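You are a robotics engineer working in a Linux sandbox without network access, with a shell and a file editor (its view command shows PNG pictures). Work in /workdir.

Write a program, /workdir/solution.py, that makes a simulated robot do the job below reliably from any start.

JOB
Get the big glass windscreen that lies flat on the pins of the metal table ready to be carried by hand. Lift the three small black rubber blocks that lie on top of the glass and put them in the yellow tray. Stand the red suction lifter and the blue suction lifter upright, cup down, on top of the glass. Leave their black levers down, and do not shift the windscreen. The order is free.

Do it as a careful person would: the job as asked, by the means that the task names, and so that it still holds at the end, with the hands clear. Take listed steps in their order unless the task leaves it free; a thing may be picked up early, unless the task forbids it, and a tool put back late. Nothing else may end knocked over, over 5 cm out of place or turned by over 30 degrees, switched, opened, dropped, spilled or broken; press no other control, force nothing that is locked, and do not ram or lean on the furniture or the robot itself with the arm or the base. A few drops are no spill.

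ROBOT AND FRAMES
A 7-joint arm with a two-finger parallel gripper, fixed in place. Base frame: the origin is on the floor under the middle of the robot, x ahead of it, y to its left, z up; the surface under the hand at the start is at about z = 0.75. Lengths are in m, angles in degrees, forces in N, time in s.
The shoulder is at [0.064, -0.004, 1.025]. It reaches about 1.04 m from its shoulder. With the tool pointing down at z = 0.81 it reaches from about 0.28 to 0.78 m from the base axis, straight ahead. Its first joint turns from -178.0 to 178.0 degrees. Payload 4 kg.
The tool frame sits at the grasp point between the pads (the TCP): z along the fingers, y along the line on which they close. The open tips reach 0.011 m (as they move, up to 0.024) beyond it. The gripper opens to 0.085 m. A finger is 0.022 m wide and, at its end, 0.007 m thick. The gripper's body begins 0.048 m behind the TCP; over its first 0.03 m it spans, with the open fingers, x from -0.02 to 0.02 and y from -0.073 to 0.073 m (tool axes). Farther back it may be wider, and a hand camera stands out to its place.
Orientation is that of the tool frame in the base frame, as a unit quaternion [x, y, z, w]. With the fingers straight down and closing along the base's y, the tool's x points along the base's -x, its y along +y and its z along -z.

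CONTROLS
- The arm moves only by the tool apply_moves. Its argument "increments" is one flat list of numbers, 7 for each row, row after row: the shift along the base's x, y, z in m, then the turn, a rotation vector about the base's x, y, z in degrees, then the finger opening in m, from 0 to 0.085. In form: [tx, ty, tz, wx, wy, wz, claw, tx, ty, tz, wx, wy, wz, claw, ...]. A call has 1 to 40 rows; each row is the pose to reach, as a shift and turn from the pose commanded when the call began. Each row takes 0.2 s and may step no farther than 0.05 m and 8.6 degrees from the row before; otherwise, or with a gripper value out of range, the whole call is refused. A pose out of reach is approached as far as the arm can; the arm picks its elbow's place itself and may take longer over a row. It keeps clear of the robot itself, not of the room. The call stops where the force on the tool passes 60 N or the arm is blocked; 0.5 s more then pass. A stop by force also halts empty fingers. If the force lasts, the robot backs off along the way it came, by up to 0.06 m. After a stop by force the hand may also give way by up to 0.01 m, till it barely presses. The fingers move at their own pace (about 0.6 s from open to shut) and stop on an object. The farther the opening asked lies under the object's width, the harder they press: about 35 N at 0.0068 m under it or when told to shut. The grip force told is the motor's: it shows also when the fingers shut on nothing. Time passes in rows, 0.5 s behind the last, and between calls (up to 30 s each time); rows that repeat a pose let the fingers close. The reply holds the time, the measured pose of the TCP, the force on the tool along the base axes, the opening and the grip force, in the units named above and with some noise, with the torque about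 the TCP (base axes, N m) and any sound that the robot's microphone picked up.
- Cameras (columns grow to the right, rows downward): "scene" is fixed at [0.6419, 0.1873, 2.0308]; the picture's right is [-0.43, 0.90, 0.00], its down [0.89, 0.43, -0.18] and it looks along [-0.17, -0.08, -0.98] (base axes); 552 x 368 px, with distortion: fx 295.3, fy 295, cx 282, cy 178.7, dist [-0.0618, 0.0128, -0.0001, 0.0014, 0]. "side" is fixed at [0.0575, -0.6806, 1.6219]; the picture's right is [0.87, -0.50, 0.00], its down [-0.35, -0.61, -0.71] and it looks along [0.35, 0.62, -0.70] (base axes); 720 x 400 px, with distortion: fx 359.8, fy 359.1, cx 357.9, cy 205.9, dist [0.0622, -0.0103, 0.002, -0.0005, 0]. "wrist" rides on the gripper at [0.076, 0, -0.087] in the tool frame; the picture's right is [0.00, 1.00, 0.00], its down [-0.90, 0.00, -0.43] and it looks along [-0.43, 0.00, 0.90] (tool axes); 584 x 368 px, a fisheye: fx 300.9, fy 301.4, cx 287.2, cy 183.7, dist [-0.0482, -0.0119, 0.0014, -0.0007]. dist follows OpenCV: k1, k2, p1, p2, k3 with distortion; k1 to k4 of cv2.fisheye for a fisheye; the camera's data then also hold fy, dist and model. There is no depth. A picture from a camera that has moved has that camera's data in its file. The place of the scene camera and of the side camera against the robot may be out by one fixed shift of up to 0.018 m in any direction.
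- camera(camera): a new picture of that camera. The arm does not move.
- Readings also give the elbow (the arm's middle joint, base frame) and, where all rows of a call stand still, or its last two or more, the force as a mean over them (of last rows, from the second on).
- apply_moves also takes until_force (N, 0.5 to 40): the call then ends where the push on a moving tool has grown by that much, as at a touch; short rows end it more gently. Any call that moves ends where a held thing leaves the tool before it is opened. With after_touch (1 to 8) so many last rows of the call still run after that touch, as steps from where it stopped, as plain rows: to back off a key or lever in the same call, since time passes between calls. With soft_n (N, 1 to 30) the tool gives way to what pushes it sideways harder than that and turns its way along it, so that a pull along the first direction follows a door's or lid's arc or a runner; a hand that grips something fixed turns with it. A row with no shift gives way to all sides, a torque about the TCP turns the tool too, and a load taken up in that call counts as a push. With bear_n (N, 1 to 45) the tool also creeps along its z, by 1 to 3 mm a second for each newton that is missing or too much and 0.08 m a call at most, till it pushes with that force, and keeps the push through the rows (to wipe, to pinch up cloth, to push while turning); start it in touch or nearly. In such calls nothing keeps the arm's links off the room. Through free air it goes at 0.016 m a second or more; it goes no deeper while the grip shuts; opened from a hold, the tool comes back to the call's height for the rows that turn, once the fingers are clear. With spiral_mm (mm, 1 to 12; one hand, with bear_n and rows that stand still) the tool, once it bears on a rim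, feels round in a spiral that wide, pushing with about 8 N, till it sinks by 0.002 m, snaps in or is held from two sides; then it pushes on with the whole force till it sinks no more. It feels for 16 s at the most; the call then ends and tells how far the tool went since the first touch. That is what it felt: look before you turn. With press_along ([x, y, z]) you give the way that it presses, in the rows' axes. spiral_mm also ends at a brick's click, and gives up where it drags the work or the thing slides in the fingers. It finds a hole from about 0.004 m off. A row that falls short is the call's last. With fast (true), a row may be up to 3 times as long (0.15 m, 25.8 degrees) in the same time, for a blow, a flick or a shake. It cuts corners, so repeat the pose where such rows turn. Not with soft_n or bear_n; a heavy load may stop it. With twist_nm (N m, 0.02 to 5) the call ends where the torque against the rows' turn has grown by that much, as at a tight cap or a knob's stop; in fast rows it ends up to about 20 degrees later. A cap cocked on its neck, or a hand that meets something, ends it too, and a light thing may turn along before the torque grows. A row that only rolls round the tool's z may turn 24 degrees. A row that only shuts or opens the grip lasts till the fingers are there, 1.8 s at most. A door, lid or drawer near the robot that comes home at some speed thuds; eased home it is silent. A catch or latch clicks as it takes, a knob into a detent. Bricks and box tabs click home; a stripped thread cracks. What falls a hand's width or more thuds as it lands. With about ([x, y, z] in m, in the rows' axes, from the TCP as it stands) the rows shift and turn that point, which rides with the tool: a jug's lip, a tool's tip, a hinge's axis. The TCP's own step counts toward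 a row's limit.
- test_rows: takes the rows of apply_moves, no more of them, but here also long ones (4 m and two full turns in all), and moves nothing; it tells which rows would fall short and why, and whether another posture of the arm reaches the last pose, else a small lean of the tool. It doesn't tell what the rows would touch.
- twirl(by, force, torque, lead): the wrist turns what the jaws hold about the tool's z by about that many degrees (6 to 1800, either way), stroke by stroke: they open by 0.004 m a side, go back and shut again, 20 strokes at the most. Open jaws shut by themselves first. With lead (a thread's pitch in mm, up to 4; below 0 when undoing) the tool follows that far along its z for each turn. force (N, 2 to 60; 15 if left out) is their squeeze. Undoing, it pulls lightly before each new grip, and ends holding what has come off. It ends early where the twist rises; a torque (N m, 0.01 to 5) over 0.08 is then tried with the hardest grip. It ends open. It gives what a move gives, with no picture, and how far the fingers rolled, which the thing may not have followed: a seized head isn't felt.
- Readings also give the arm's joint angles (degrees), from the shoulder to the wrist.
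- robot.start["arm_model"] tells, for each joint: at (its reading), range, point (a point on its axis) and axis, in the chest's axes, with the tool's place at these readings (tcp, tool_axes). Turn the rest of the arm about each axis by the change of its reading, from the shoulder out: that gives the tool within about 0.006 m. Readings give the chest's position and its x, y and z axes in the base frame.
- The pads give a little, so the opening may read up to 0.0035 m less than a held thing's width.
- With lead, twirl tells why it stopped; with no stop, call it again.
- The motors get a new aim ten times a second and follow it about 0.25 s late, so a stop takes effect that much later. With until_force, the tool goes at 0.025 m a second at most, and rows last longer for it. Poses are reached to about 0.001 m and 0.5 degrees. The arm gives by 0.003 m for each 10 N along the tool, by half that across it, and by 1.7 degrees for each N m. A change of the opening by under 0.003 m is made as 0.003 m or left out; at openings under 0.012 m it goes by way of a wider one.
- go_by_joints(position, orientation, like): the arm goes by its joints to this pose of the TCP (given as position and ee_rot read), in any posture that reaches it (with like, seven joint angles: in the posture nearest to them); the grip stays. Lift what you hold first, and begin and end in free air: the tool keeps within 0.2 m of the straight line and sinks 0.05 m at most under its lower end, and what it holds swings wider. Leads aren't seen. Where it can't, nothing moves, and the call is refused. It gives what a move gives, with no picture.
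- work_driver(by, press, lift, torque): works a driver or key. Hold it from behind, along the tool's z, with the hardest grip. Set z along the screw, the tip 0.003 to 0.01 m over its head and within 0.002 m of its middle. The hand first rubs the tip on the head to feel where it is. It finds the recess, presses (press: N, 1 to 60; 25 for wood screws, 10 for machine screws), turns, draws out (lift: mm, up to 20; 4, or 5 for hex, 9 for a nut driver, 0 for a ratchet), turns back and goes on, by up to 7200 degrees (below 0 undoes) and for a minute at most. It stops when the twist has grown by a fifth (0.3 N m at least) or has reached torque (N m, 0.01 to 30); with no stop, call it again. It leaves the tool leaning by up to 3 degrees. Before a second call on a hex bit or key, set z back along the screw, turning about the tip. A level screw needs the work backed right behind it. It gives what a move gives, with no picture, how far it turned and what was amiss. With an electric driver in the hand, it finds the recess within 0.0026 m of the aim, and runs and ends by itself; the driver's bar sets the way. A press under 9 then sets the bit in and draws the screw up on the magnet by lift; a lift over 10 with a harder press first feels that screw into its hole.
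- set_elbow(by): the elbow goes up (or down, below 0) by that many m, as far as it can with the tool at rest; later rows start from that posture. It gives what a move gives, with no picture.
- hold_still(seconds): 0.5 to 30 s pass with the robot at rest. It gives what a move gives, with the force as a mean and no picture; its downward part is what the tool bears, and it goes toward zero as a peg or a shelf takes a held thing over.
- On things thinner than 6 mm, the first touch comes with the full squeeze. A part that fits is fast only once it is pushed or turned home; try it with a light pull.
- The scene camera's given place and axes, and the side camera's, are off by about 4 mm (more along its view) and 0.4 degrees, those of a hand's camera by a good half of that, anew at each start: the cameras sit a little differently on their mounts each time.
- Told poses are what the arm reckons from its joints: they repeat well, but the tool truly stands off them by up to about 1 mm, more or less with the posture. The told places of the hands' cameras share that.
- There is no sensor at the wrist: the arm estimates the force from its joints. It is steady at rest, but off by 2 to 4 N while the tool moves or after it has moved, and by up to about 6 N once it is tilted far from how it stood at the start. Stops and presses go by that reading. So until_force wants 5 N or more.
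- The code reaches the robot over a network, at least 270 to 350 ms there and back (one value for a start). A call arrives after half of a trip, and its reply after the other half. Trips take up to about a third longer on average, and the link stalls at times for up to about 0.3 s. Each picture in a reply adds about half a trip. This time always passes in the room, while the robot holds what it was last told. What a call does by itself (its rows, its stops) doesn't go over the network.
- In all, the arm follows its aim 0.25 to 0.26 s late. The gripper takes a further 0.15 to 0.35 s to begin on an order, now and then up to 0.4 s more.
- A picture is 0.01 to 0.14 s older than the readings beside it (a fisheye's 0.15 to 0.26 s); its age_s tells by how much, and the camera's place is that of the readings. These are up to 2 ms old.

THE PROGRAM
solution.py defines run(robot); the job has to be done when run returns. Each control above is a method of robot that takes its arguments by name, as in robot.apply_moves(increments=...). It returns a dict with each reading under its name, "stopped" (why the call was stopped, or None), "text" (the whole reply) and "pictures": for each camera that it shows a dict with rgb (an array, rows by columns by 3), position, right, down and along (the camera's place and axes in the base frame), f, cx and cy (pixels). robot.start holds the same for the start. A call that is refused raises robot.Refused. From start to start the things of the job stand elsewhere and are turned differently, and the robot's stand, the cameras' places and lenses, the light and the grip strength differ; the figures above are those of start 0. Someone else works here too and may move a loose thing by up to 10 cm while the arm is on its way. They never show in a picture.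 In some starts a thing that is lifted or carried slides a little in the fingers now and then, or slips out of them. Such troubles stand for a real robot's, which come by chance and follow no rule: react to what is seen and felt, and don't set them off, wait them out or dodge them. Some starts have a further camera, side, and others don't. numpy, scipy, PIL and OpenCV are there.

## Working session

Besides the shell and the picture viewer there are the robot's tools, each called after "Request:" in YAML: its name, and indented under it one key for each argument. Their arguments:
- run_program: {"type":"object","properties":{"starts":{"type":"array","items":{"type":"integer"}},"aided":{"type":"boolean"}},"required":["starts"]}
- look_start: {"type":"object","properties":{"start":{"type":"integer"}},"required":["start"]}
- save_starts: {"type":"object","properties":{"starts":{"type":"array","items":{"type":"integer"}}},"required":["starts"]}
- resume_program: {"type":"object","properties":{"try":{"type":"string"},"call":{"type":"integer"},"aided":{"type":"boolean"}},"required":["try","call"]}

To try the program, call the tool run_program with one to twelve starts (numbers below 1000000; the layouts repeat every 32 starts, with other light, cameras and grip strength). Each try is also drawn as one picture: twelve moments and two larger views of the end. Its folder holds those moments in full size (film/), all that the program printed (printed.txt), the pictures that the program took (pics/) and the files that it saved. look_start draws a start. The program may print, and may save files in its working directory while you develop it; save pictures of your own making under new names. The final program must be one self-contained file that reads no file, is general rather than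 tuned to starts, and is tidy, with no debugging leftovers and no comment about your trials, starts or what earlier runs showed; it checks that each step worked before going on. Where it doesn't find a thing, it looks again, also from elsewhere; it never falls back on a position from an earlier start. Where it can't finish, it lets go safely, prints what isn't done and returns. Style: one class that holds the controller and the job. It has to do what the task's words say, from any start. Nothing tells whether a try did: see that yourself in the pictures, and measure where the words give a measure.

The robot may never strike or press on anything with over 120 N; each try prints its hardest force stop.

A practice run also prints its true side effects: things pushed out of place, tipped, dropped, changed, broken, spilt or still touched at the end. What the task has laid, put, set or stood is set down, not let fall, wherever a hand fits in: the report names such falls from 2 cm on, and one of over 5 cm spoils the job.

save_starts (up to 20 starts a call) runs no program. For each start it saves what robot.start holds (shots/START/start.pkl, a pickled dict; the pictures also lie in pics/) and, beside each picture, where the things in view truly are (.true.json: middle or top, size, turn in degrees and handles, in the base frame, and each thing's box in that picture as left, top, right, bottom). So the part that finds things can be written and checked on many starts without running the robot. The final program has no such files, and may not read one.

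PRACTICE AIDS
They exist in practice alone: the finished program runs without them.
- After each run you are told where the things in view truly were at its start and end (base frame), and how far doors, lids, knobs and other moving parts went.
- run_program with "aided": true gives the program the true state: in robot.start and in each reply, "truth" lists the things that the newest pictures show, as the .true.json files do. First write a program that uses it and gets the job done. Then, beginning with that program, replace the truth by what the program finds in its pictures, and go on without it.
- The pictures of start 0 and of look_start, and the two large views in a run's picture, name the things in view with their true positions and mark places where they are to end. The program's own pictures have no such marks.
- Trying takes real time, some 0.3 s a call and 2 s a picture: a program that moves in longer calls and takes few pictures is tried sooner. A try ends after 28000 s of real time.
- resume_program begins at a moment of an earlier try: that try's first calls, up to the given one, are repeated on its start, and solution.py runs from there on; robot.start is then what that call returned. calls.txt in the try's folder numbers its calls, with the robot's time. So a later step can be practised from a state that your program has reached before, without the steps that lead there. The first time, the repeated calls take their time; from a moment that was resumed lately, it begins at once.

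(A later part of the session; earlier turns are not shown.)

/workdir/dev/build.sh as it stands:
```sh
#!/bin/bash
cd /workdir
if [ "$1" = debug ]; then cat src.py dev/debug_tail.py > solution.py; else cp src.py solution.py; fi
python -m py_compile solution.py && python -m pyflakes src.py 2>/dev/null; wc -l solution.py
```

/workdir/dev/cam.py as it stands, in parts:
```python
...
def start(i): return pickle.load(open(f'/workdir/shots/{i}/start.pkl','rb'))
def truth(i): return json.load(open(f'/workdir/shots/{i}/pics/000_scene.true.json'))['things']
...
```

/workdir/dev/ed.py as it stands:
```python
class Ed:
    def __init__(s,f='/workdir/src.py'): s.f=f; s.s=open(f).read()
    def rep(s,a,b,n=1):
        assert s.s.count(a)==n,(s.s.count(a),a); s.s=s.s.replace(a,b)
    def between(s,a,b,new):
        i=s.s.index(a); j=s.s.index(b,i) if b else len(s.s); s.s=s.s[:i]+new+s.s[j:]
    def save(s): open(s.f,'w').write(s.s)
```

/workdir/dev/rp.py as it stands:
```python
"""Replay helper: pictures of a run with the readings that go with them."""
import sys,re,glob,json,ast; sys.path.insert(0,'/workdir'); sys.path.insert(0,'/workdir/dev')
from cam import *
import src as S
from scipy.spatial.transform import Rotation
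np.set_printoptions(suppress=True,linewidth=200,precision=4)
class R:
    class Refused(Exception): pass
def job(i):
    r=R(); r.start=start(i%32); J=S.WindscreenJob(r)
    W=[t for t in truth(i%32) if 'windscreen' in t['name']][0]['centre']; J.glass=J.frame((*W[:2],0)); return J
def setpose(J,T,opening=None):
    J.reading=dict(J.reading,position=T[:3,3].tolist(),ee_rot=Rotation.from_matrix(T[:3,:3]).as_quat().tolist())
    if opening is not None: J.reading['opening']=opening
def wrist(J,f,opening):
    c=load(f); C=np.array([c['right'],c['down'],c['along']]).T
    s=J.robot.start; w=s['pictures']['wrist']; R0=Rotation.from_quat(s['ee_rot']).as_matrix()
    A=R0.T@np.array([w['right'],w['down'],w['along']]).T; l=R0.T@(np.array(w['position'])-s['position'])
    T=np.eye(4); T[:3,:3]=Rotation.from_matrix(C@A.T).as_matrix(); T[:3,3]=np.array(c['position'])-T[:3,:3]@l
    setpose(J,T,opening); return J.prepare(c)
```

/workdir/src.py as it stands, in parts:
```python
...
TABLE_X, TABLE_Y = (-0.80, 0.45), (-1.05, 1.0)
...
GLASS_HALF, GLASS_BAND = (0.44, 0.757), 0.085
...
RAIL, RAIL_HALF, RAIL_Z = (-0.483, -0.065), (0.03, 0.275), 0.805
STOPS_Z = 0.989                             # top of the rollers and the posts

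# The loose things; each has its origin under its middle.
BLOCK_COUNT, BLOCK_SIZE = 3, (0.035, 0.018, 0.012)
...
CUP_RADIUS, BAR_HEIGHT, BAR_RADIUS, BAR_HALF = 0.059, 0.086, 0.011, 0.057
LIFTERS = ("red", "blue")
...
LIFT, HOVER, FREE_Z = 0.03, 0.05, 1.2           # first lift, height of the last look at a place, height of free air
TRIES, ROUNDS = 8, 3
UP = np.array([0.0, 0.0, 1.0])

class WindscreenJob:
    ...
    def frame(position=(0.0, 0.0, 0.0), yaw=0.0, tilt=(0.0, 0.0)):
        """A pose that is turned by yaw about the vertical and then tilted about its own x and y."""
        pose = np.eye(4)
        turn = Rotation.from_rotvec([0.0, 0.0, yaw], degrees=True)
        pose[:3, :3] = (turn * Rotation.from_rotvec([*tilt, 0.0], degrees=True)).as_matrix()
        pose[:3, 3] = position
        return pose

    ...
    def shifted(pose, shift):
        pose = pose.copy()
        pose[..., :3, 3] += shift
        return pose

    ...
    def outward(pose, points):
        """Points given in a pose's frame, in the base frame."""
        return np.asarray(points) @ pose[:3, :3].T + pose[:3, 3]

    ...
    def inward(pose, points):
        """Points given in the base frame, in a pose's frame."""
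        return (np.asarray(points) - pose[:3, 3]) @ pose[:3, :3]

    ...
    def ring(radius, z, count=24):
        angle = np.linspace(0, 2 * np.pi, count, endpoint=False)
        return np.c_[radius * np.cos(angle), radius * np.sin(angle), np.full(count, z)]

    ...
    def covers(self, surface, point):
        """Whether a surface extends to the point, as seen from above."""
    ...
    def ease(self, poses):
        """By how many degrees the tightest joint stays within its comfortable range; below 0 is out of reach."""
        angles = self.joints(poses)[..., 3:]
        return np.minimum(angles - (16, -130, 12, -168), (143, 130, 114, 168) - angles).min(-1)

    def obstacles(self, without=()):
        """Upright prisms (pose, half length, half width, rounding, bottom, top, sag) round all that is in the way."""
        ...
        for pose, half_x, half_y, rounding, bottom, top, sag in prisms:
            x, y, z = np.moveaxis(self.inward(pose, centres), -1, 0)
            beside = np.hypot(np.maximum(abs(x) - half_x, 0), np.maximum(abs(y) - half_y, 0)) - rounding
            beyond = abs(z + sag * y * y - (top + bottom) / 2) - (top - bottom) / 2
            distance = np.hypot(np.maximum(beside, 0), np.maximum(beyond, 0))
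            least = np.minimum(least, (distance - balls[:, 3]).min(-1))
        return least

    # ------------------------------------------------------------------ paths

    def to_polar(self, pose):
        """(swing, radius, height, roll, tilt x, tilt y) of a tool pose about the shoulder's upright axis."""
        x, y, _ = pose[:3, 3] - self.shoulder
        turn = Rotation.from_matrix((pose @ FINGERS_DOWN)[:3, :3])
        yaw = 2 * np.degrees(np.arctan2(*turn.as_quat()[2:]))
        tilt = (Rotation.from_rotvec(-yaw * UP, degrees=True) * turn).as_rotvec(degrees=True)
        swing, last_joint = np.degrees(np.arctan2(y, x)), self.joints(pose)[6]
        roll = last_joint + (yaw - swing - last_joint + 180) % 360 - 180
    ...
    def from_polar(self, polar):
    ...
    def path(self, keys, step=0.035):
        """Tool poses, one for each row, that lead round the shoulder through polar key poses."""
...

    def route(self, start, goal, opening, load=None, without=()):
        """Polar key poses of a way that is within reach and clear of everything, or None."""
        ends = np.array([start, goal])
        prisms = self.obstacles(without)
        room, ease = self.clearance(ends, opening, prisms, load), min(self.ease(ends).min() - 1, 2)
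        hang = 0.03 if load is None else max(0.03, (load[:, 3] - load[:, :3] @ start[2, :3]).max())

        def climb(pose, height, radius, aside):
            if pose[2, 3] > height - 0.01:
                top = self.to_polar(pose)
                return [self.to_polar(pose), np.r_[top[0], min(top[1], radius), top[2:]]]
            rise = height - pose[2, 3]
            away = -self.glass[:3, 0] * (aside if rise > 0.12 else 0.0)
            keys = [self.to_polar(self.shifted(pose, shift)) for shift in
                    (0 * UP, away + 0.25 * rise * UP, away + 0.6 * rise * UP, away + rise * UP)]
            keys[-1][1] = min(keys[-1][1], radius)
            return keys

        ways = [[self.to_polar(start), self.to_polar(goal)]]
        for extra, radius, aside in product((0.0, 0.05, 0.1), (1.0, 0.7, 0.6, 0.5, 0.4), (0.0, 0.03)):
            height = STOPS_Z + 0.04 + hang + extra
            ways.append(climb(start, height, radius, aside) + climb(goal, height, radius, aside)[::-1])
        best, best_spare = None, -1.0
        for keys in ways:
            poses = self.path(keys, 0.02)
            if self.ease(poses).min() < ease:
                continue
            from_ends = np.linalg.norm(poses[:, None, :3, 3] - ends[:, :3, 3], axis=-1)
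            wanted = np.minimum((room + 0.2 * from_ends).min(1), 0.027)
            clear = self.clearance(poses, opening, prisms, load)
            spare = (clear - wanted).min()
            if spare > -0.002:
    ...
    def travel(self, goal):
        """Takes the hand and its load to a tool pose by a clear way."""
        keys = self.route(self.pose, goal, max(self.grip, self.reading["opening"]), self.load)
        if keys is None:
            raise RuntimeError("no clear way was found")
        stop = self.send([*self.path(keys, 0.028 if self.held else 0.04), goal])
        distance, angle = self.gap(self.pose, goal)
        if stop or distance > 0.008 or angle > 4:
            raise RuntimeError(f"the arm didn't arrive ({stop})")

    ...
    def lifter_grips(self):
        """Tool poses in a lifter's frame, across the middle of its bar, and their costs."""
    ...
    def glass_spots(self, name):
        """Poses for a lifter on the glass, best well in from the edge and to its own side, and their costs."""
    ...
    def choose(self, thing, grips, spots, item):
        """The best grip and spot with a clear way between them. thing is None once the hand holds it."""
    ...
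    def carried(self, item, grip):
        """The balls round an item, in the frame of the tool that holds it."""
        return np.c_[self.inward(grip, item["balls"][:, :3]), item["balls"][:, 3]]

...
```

View /workdir/runs/010_start32/film.png

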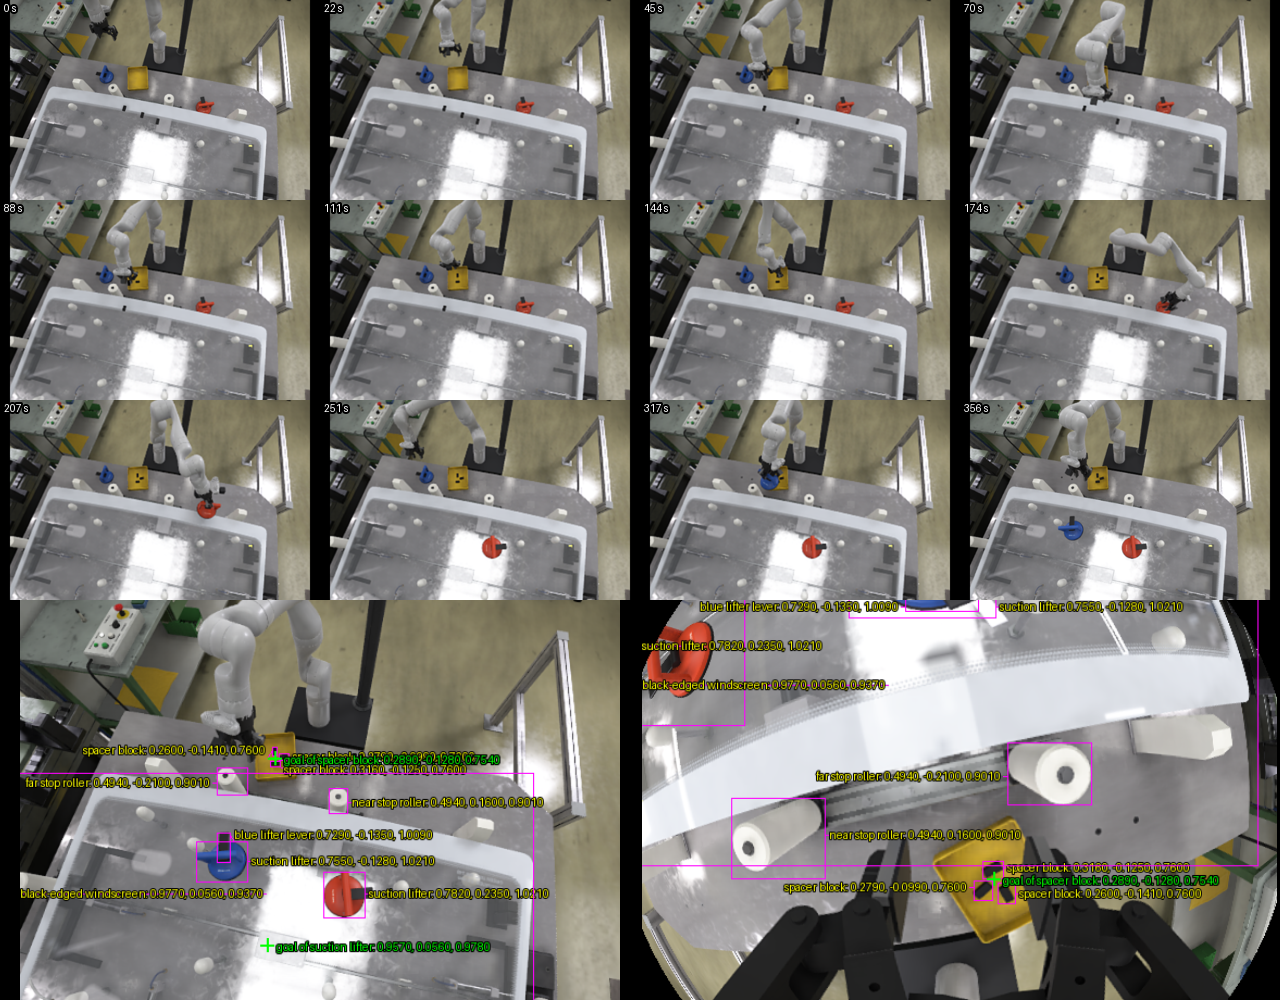

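```bash
cd /workdir && cp src.py dev/src_v8.py && python - <<'E'
import sys; sys.path.insert(0,'dev')
from ed import Ed
e=Ed()
e.rep('''    # ------------------------------------------------------------------ paths
''','''    def overhang(self, poses, prisms):
        """For how many of the tool poses a carried lifter hangs over an edge or a thing rather than a flat top."""
        points = poses[:, :3, 3]
        depth = self.inward(self.glass, points)[:, 0]
        uneven = depth < TABLE_X[0] + CUP_RADIUS
        for pose, half_x, half_y, rounding, *_ in prisms:
            beside = np.maximum(abs(self.inward(pose, points)[:, :2]) - (half_x, half_y), 0)
            uneven |= np.linalg.norm(beside, axis=1) < rounding + CUP_RADIUS + 0.005
        return np.sum(uneven & (depth < 0.025 - GLASS_HALF[0]))

    # ------------------------------------------------------------------ paths
''')
e.rep('''        best, best_spare = None, -1.0
''','''        if self.held in LIFTERS and self.covers("glass", goal[:3, 3]) and not self.covers("glass", start[:3, 3]):
            height = STOPS_Z + 0.04 + hang
            up, down = climb(start, height, 1.0, 0.0), climb(goal, height, 1.0, 0.0)[::-1]
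            ways += [up + self.crossing(y, lead, up[-1], down[0]) + down
                     for y, lead in product(CROSSINGS, (0.075, 0.11, 0.145))]
            paths = [self.path(keys, CARRY_STEP) for keys in ways]
            ways = [ways[i] for i in np.argsort([self.overhang(poses, prisms) + len(poses) / 12 for poses in paths])]
        best, best_spare = None, -1.0
''')
e.rep('''    def route(self, start''','''    def crossing(self, y, lead, start, goal):
        """Polar key poses that lead from a polar start squarely over the glass's edge, turned as at the goal."""
        keys = []
        for depth in (-lead, 0.03):
            x, y_base, _ = self.outward(self.glass, (depth - GLASS_HALF[0], y, 0.0)) - self.shoulder
            keys.append(np.r_[np.degrees(np.arctan2(y_base, x)), np.hypot(x, y_base), start[2], goal[3], start[4:]])
        return keys

    def route(self, start''')
e.rep('''self.path(keys, 0.028 if self.held else 0.04)''','''self.path(keys, CARRY_STEP if self.held else FREE_STEP)''')
e.rep('''TRIES, ROUNDS = 8, 3
''','''FREE_STEP, CARRY_STEP = 0.04, 0.028             # length of a row with an empty and with a loaded hand
TRIES, ROUNDS = 8, 3
''')
e.rep('''STOPS_Z = 0.989                             # top of the rollers and the posts
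''','''STOPS_Z = 0.989                             # top of the rollers and the posts
CROSSINGS = (-0.42, -0.08, 0.28, 0.37, 0.46)    # where a lifter passes between them
''')
e.save()
E
cat > dev/t10.py <<'E'
from rp import *
import src_v8,time
from multiprocessing import Pool
def one(i):
    J=job(i); T=truth(i)
    L=sorted([t for t in T if t['name']=='suction lifter'],key=lambda t:-t['centre'][1])
    for n,t in zip(S.LIFTERS,L): J.things[n]=J.frame((*t['centre'][:2],0.75),t['yaw'])
    t=[t for t in T if 'top' in t][0]; J.things['tray']=J.frame((*t['top'][:2],0.75),t['yaw'])
    balls = [(*point, 0.016) for point in J.ring(0.045, 0.015, 12)]+[(0.0, -0.068, 0.039, 0.017), (-0.047, 0.0, .086, 0.013), (0.047, 0.0, .086, 0.013)]
    out=[]
    for n in S.LIFTERS:
        setpose(J,J.from_polar([(0,0.47,1.2,0,0,-20)])[0],0.046)
        item = {"name": n, "opening": 0.052, "release": 0.046,"standoff": 0.11, "guard": 0.05, "balls": np.array(balls)}
        g,p=J.choose(J.things[n],J.lifter_grips(),J.glass_spots(n),item)
        J.held=n; load=J.carried(item,g); start=J.shifted(J.things[n]@g,S.LIFT*S.UP); r=[]
        for cls in (src_v8.WindscreenJob,S.WindscreenJob):
            t0=time.time(); keys=cls.route(J,start,J.shifted(p,S.HOVER*S.UP),0.022,load); dt=time.time()-t0
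            P=J.path(keys,0.028); r.append((J.overhang(P,J.obstacles()),len(P),P[:,:3,3]-J.glass[:3,3],dt,J.ease(P).min()))
        J.held=None; J.things[n]=p@np.linalg.inv(g); out.append(r)
    return out
if __name__=='__main__':
    with Pool(2) as P: res=sum(P.map(one,range(32)),[])
    for k in (0,1): print('rows over edges',np.mean([r[k][0] for r in res]),'rows',np.mean([r[k][1] for r in res]),'time',np.mean([r[k][3] for r in res]),'ease',np.percentile([r[k][4] for r in res],[0,10,50]))
    print([(int(r[0][0]),int(r[1][0])) for r in res])
    im=np.full((2*400,1000,3),255,np.uint8)
    for k in (0,1):
        px=lambda x,y:(int(500-y*600),int(k*400+20+(-0.15-x)*560))
        cv2.line(im,px(-.44,-.757),px(-.44,.757),(0,0,0)); cv2.line(im,px(-.8,-.8),px(-.8,.8),(0,0,0))
        for c in S.ROLLERS+S.POSTS: cv2.circle(im,px(*c),19,(0,0,0),2)
        cv2.rectangle(im,px(-.513,-.34),px(-.453,.21),(0,0,0))
        for j,r in enumerate(res): cv2.polylines(im,[np.array([px(*p[:2]) for p in r[k][2]])],False,(255,0,0) if j%2 else (0,0,255))
    cv2.imwrite('/tmp/g.png',im)
E
cd dev && time OMP_NUM_THREADS=1 python t10.py
```

```text
rows over edges 6.953125 rows 33.828125 time 0.0965673215687275 ease [ 2.3473  5.2588 15.3736]
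rows over edges 4.9375 rows 37.875 time 0.13081049546599388 ease [ 2.3473  4.8034 15.3736]
[(11, 10), (4, 3), (7, 3), (8, 3), (4, 3), (5, 3), (7, 7), (17, 17), (7, 3), (7, 7), (5, 3), (6, 3), (4, 3), (7, 3), (4, 3), (7, 3), (6, 3), (9, 3), (5, 3), (6, 6), (4, 3), (8, 3), (4, 3), (7, 3), (13, 13), (6, 3), (6, 3), (7, 3), (5, 3), (6, 6), (6, 6), (8, 8), (10, 10), (8, 3), (4, 3), (7, 3), (7, 3), (5, 4), (4, 3), (9, 3), (4, 3), (7, 3), (7, 3), (8, 3), (12, 12), (6, 6), (3, 3), (7, 3), (6, 3), (8, 8), (4, 3), (7, 3), (7, 7), (7, 3), (6, 6), (8, 8), (6, 3), (4, 4), (7, 7), (7, 7), (5, 5), (6, 3), (7, 3), (26, 26)]
real	0m35.520s
user	1m4.694s
sys	0m2.849s
```

View /tmp/g.png

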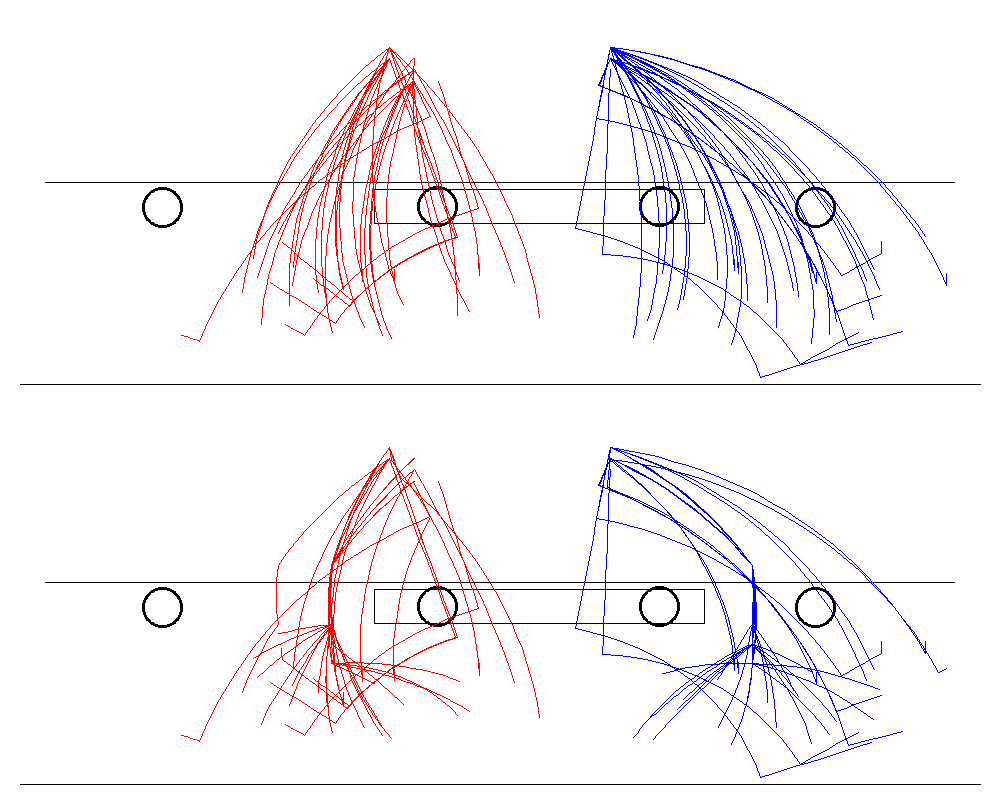

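```bash
cd /workdir && python - <<'E'
import sys; sys.path.insert(0,'dev')
from ed import Ed
e=Ed()
e.between('''    def crossing(self''','''    def route(self''','''    def crossings(self, up, down):
        """Ways from the polar keys of a climb to those of a descent that pass squarely over the glass's edge."""
        top, roll = up[-1], down[0][3]
        for y, lead in product(CROSSINGS, (0.075, 0.13)):
            points = self.outward(self.glass, [(depth - GLASS_HALF[0], y, 0.0) for depth in (-lead, 0.03)])
            keys = [np.r_[np.degrees(np.arctan2(side, ahead)), np.hypot(ahead, side), top[2], roll, top[4:]]
                    for ahead, side, _ in points - self.shoulder]
            yield up + keys + down
            yield up + [np.r_[top[:3], roll, top[4:]]] + keys + down

''')
e.between('''        ways = [[self.to_polar(start), self.to_polar(goal)]]''','''            paths = [self.path''','''        onto_glass = self.held in LIFTERS and self.covers("glass", goal[:3, 3]) > self.covers("glass", start[:3, 3])
        ways = [[self.to_polar(start), self.to_polar(goal)]]
        for extra, radius, aside in product((0.0, 0.05, 0.1), (1.0, 0.7, 0.6, 0.5, 0.4), (0.0, 0.03)):
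            height = STOPS_Z + 0.04 + hang + extra
            up = climb(start, height, radius, aside)
            ways.append(up + climb(goal, height, radius, aside)[::-1])
            if onto_glass and not extra:
                ways.extend(self.crossings(up, [self.to_polar(goal)]))
        if onto_glass:
''')
e.rep("CROSSINGS = (-0.42, -0.08, 0.28, 0.37, 0.46)    # where a lifter passes between them","CROSSINGS = (-0.42, -0.08, 0.28, 0.42)      # where a lifter passes between them")
e.save()
E
cd dev && time OMP_NUM_THREADS=1 python t10.py
```

```text
rows over edges 6.953125 rows 33.828125 time 0.07595345750451088 ease [ 2.3473  5.2588 15.3736]
rows over edges 3.546875 rows 37.6875 time 0.18284430727362633 ease [ 2.3473  5.3121 15.6696]
[(11, 3), (4, 3), (7, 3), (8, 3), (4, 3), (5, 3), (7, 3), (17, 7), (7, 3), (7, 3), (5, 3), (6, 3), (4, 3), (7, 3), (4, 3), (7, 3), (6, 3), (9, 3), (5, 3), (6, 3), (4, 3), (8, 3), (4, 3), (7, 3), (13, 3), (6, 3), (6, 3), (7, 3), (5, 3), (6, 3), (6, 6), (8, 3), (10, 3), (8, 3), (4, 3), (7, 3), (7, 3), (5, 3), (4, 3), (9, 3), (4, 3), (7, 3), (7, 3), (8, 3), (12, 3), (6, 6), (3, 3), (7, 3), (6, 3), (8, 3), (4, 3), (7, 4), (7, 3), (7, 3), (6, 6), (8, 3), (6, 3), (4, 3), (7, 7), (7, 7), (5, 3), (6, 3), (7, 3), (26, 16)]
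real	0m31.848s
user	0m56.677s
sys	0m2.376s
```

View /tmp/g.png

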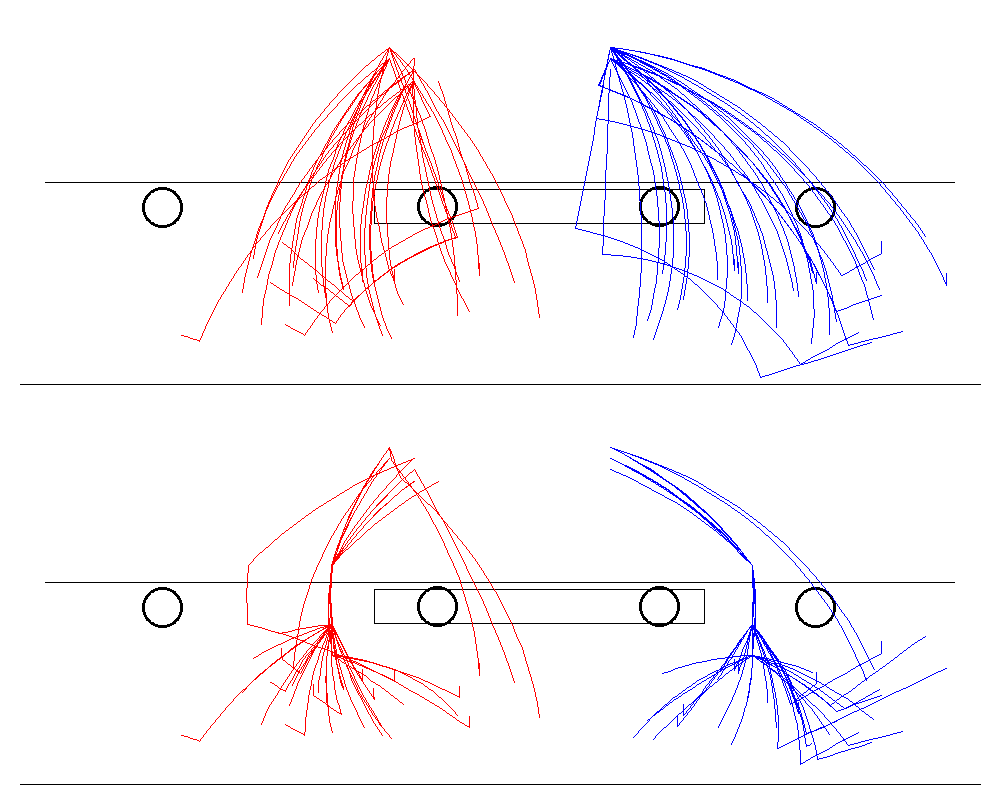

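```bash
cd /workdir && python - <<'E'
import sys; sys.path.insert(0,'dev')
from ed import Ed
e=Ed()
e.rep('''        onto_glass = self.held in LIFTERS and self.covers("glass", goal[:3, 3]) > self.covers("glass", start[:3, 3])
''','''        onto_glass = self.held in LIFTERS and [self.covers("glass", end[:3, 3]) for end in ends] == [False, True]
''')
e.rep("ways.extend(self.crossings(up, [self.to_polar(goal)]))","ways.extend(self.crossings(up, self.to_polar(goal)))")
e.between('''    def crossings(self''','''    def route(self''','''    def crossings(self, up, goal):
        """Ways on from the polar keys of a climb to a polar goal that pass squarely over the glass's edge."""
        top, roll = up[-1], goal[3]
        for y, lead in product(CROSSINGS, (0.075, 0.13)):
            points = self.outward(self.glass, [(depth - GLASS_HALF[0], y, 0.0) for depth in (-lead, 0.03)])
            keys = [np.r_[np.degrees(np.arctan2(side, ahead)), np.hypot(ahead, side), top[2], roll, top[4:]]
                    for ahead, side, _ in points - self.shoulder]
            yield [*up, *keys, goal]
            yield [*up, np.r_[top[:3], roll, top[4:]], *keys, goal]

''')
e.rep('''        """Polar key poses of a way that is within reach and clear of everything, or None."""
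''','''        """Polar key poses of a way that is within reach and clear of everything, or None.

        A lifter is carried over flat tops as far as it can be, where it would land on its cup.
        """
''')
e.save()
E
awk 'length>120{print FILENAME": "FNR}' src.py; dev/build.sh debug; grep -n "def route" -A55 src.py
```

```text
1052 solution.py
499:    def route(self, start, goal, opening, load=None, without=()):
500-        """Polar key poses of a way that is within reach and clear of everything, or None.
501-
502-        A lifter is carried over flat tops as far as it can be, where it would land on its cup.
503-        """
504-        ends = np.array([start, goal])
505-        prisms = self.obstacles(without)
506-        room, ease = self.clearance(ends, opening, prisms, load), min(self.ease(ends).min() - 1, 2)
507-        hang = 0.03 if load is None else max(0.03, (load[:, 3] - load[:, :3] @ start[2, :3]).max())
508-
509-        def climb(pose, height, radius, aside):
510-            if pose[2, 3] > height - 0.01:
511-                top = self.to_polar(pose)
512-                return [self.to_polar(pose), np.r_[top[0], min(top[1], radius), top[2:]]]
513-            rise = height - pose[2, 3]
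514-            away = -self.glass[:3, 0] * (aside if rise > 0.12 else 0.0)
515-            keys = [self.to_polar(self.shifted(pose, shift)) for shift in
516-                    (0 * UP, away + 0.25 * rise * UP, away + 0.6 * rise * UP, away + rise * UP)]
517-            keys[-1][1] = min(keys[-1][1], radius)
518-            return keys
519-
520-        onto_glass = self.held in LIFTERS and [self.covers("glass", end[:3, 3]) for end in ends] == [False, True]
521-        ways = [[self.to_polar(start), self.to_polar(goal)]]
522-        for extra, radius, aside in product((0.0, 0.05, 0.1), (1.0, 0.7, 0.6, 0.5, 0.4), (0.0, 0.03)):
523-            height = STOPS_Z + 0.04 + hang + extra
524-            up = climb(start, height, radius, aside)
525-            ways.append(up + climb(goal, height, radius, aside)[::-1])
526-            if onto_glass and not extra:
527-                ways.extend(self.crossings(up, self.to_polar(goal)))
528-        if onto_glass:
529-            paths = [self.path(keys, CARRY_STEP) for keys in ways]
530-            ways = [ways[i] for i in np.argsort([self.overhang(poses, prisms) + len(poses) / 12 for poses in paths])]
531-        best, best_spare = None, -1.0
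532-        for keys in ways:
533-            poses = self.path(keys, 0.02)
534-            if self.ease(poses).min() < ease:
535-                continue
536-            from_ends = np.linalg.norm(poses[:, None, :3, 3] - ends[:, :3, 3], axis=-1)
537-            wanted = np.minimum((room + 0.2 * from_ends).min(1), 0.027)
538-            clear = self.clearance(poses, opening, prisms, load)
539-            spare = (clear - wanted).min()
540-            if spare > -0.002:
541-                return keys
542-            if spare > best_spare and clear.min() > min(0.006, room.min() - 0.002):
543-                best, best_spare = keys, spare
544-        return best
545-
546-    # ------------------------------------------------------------------ moving
547-
548-    @property
549-    def pose(self):
550-        pose = np.eye(4)
551-        pose[:3, :3] = Rotation.from_quat(self.reading["ee_rot"]).as_matrix()
552-        pose[:3, 3] = self.reading["position"]
553-        return pose
554-
```

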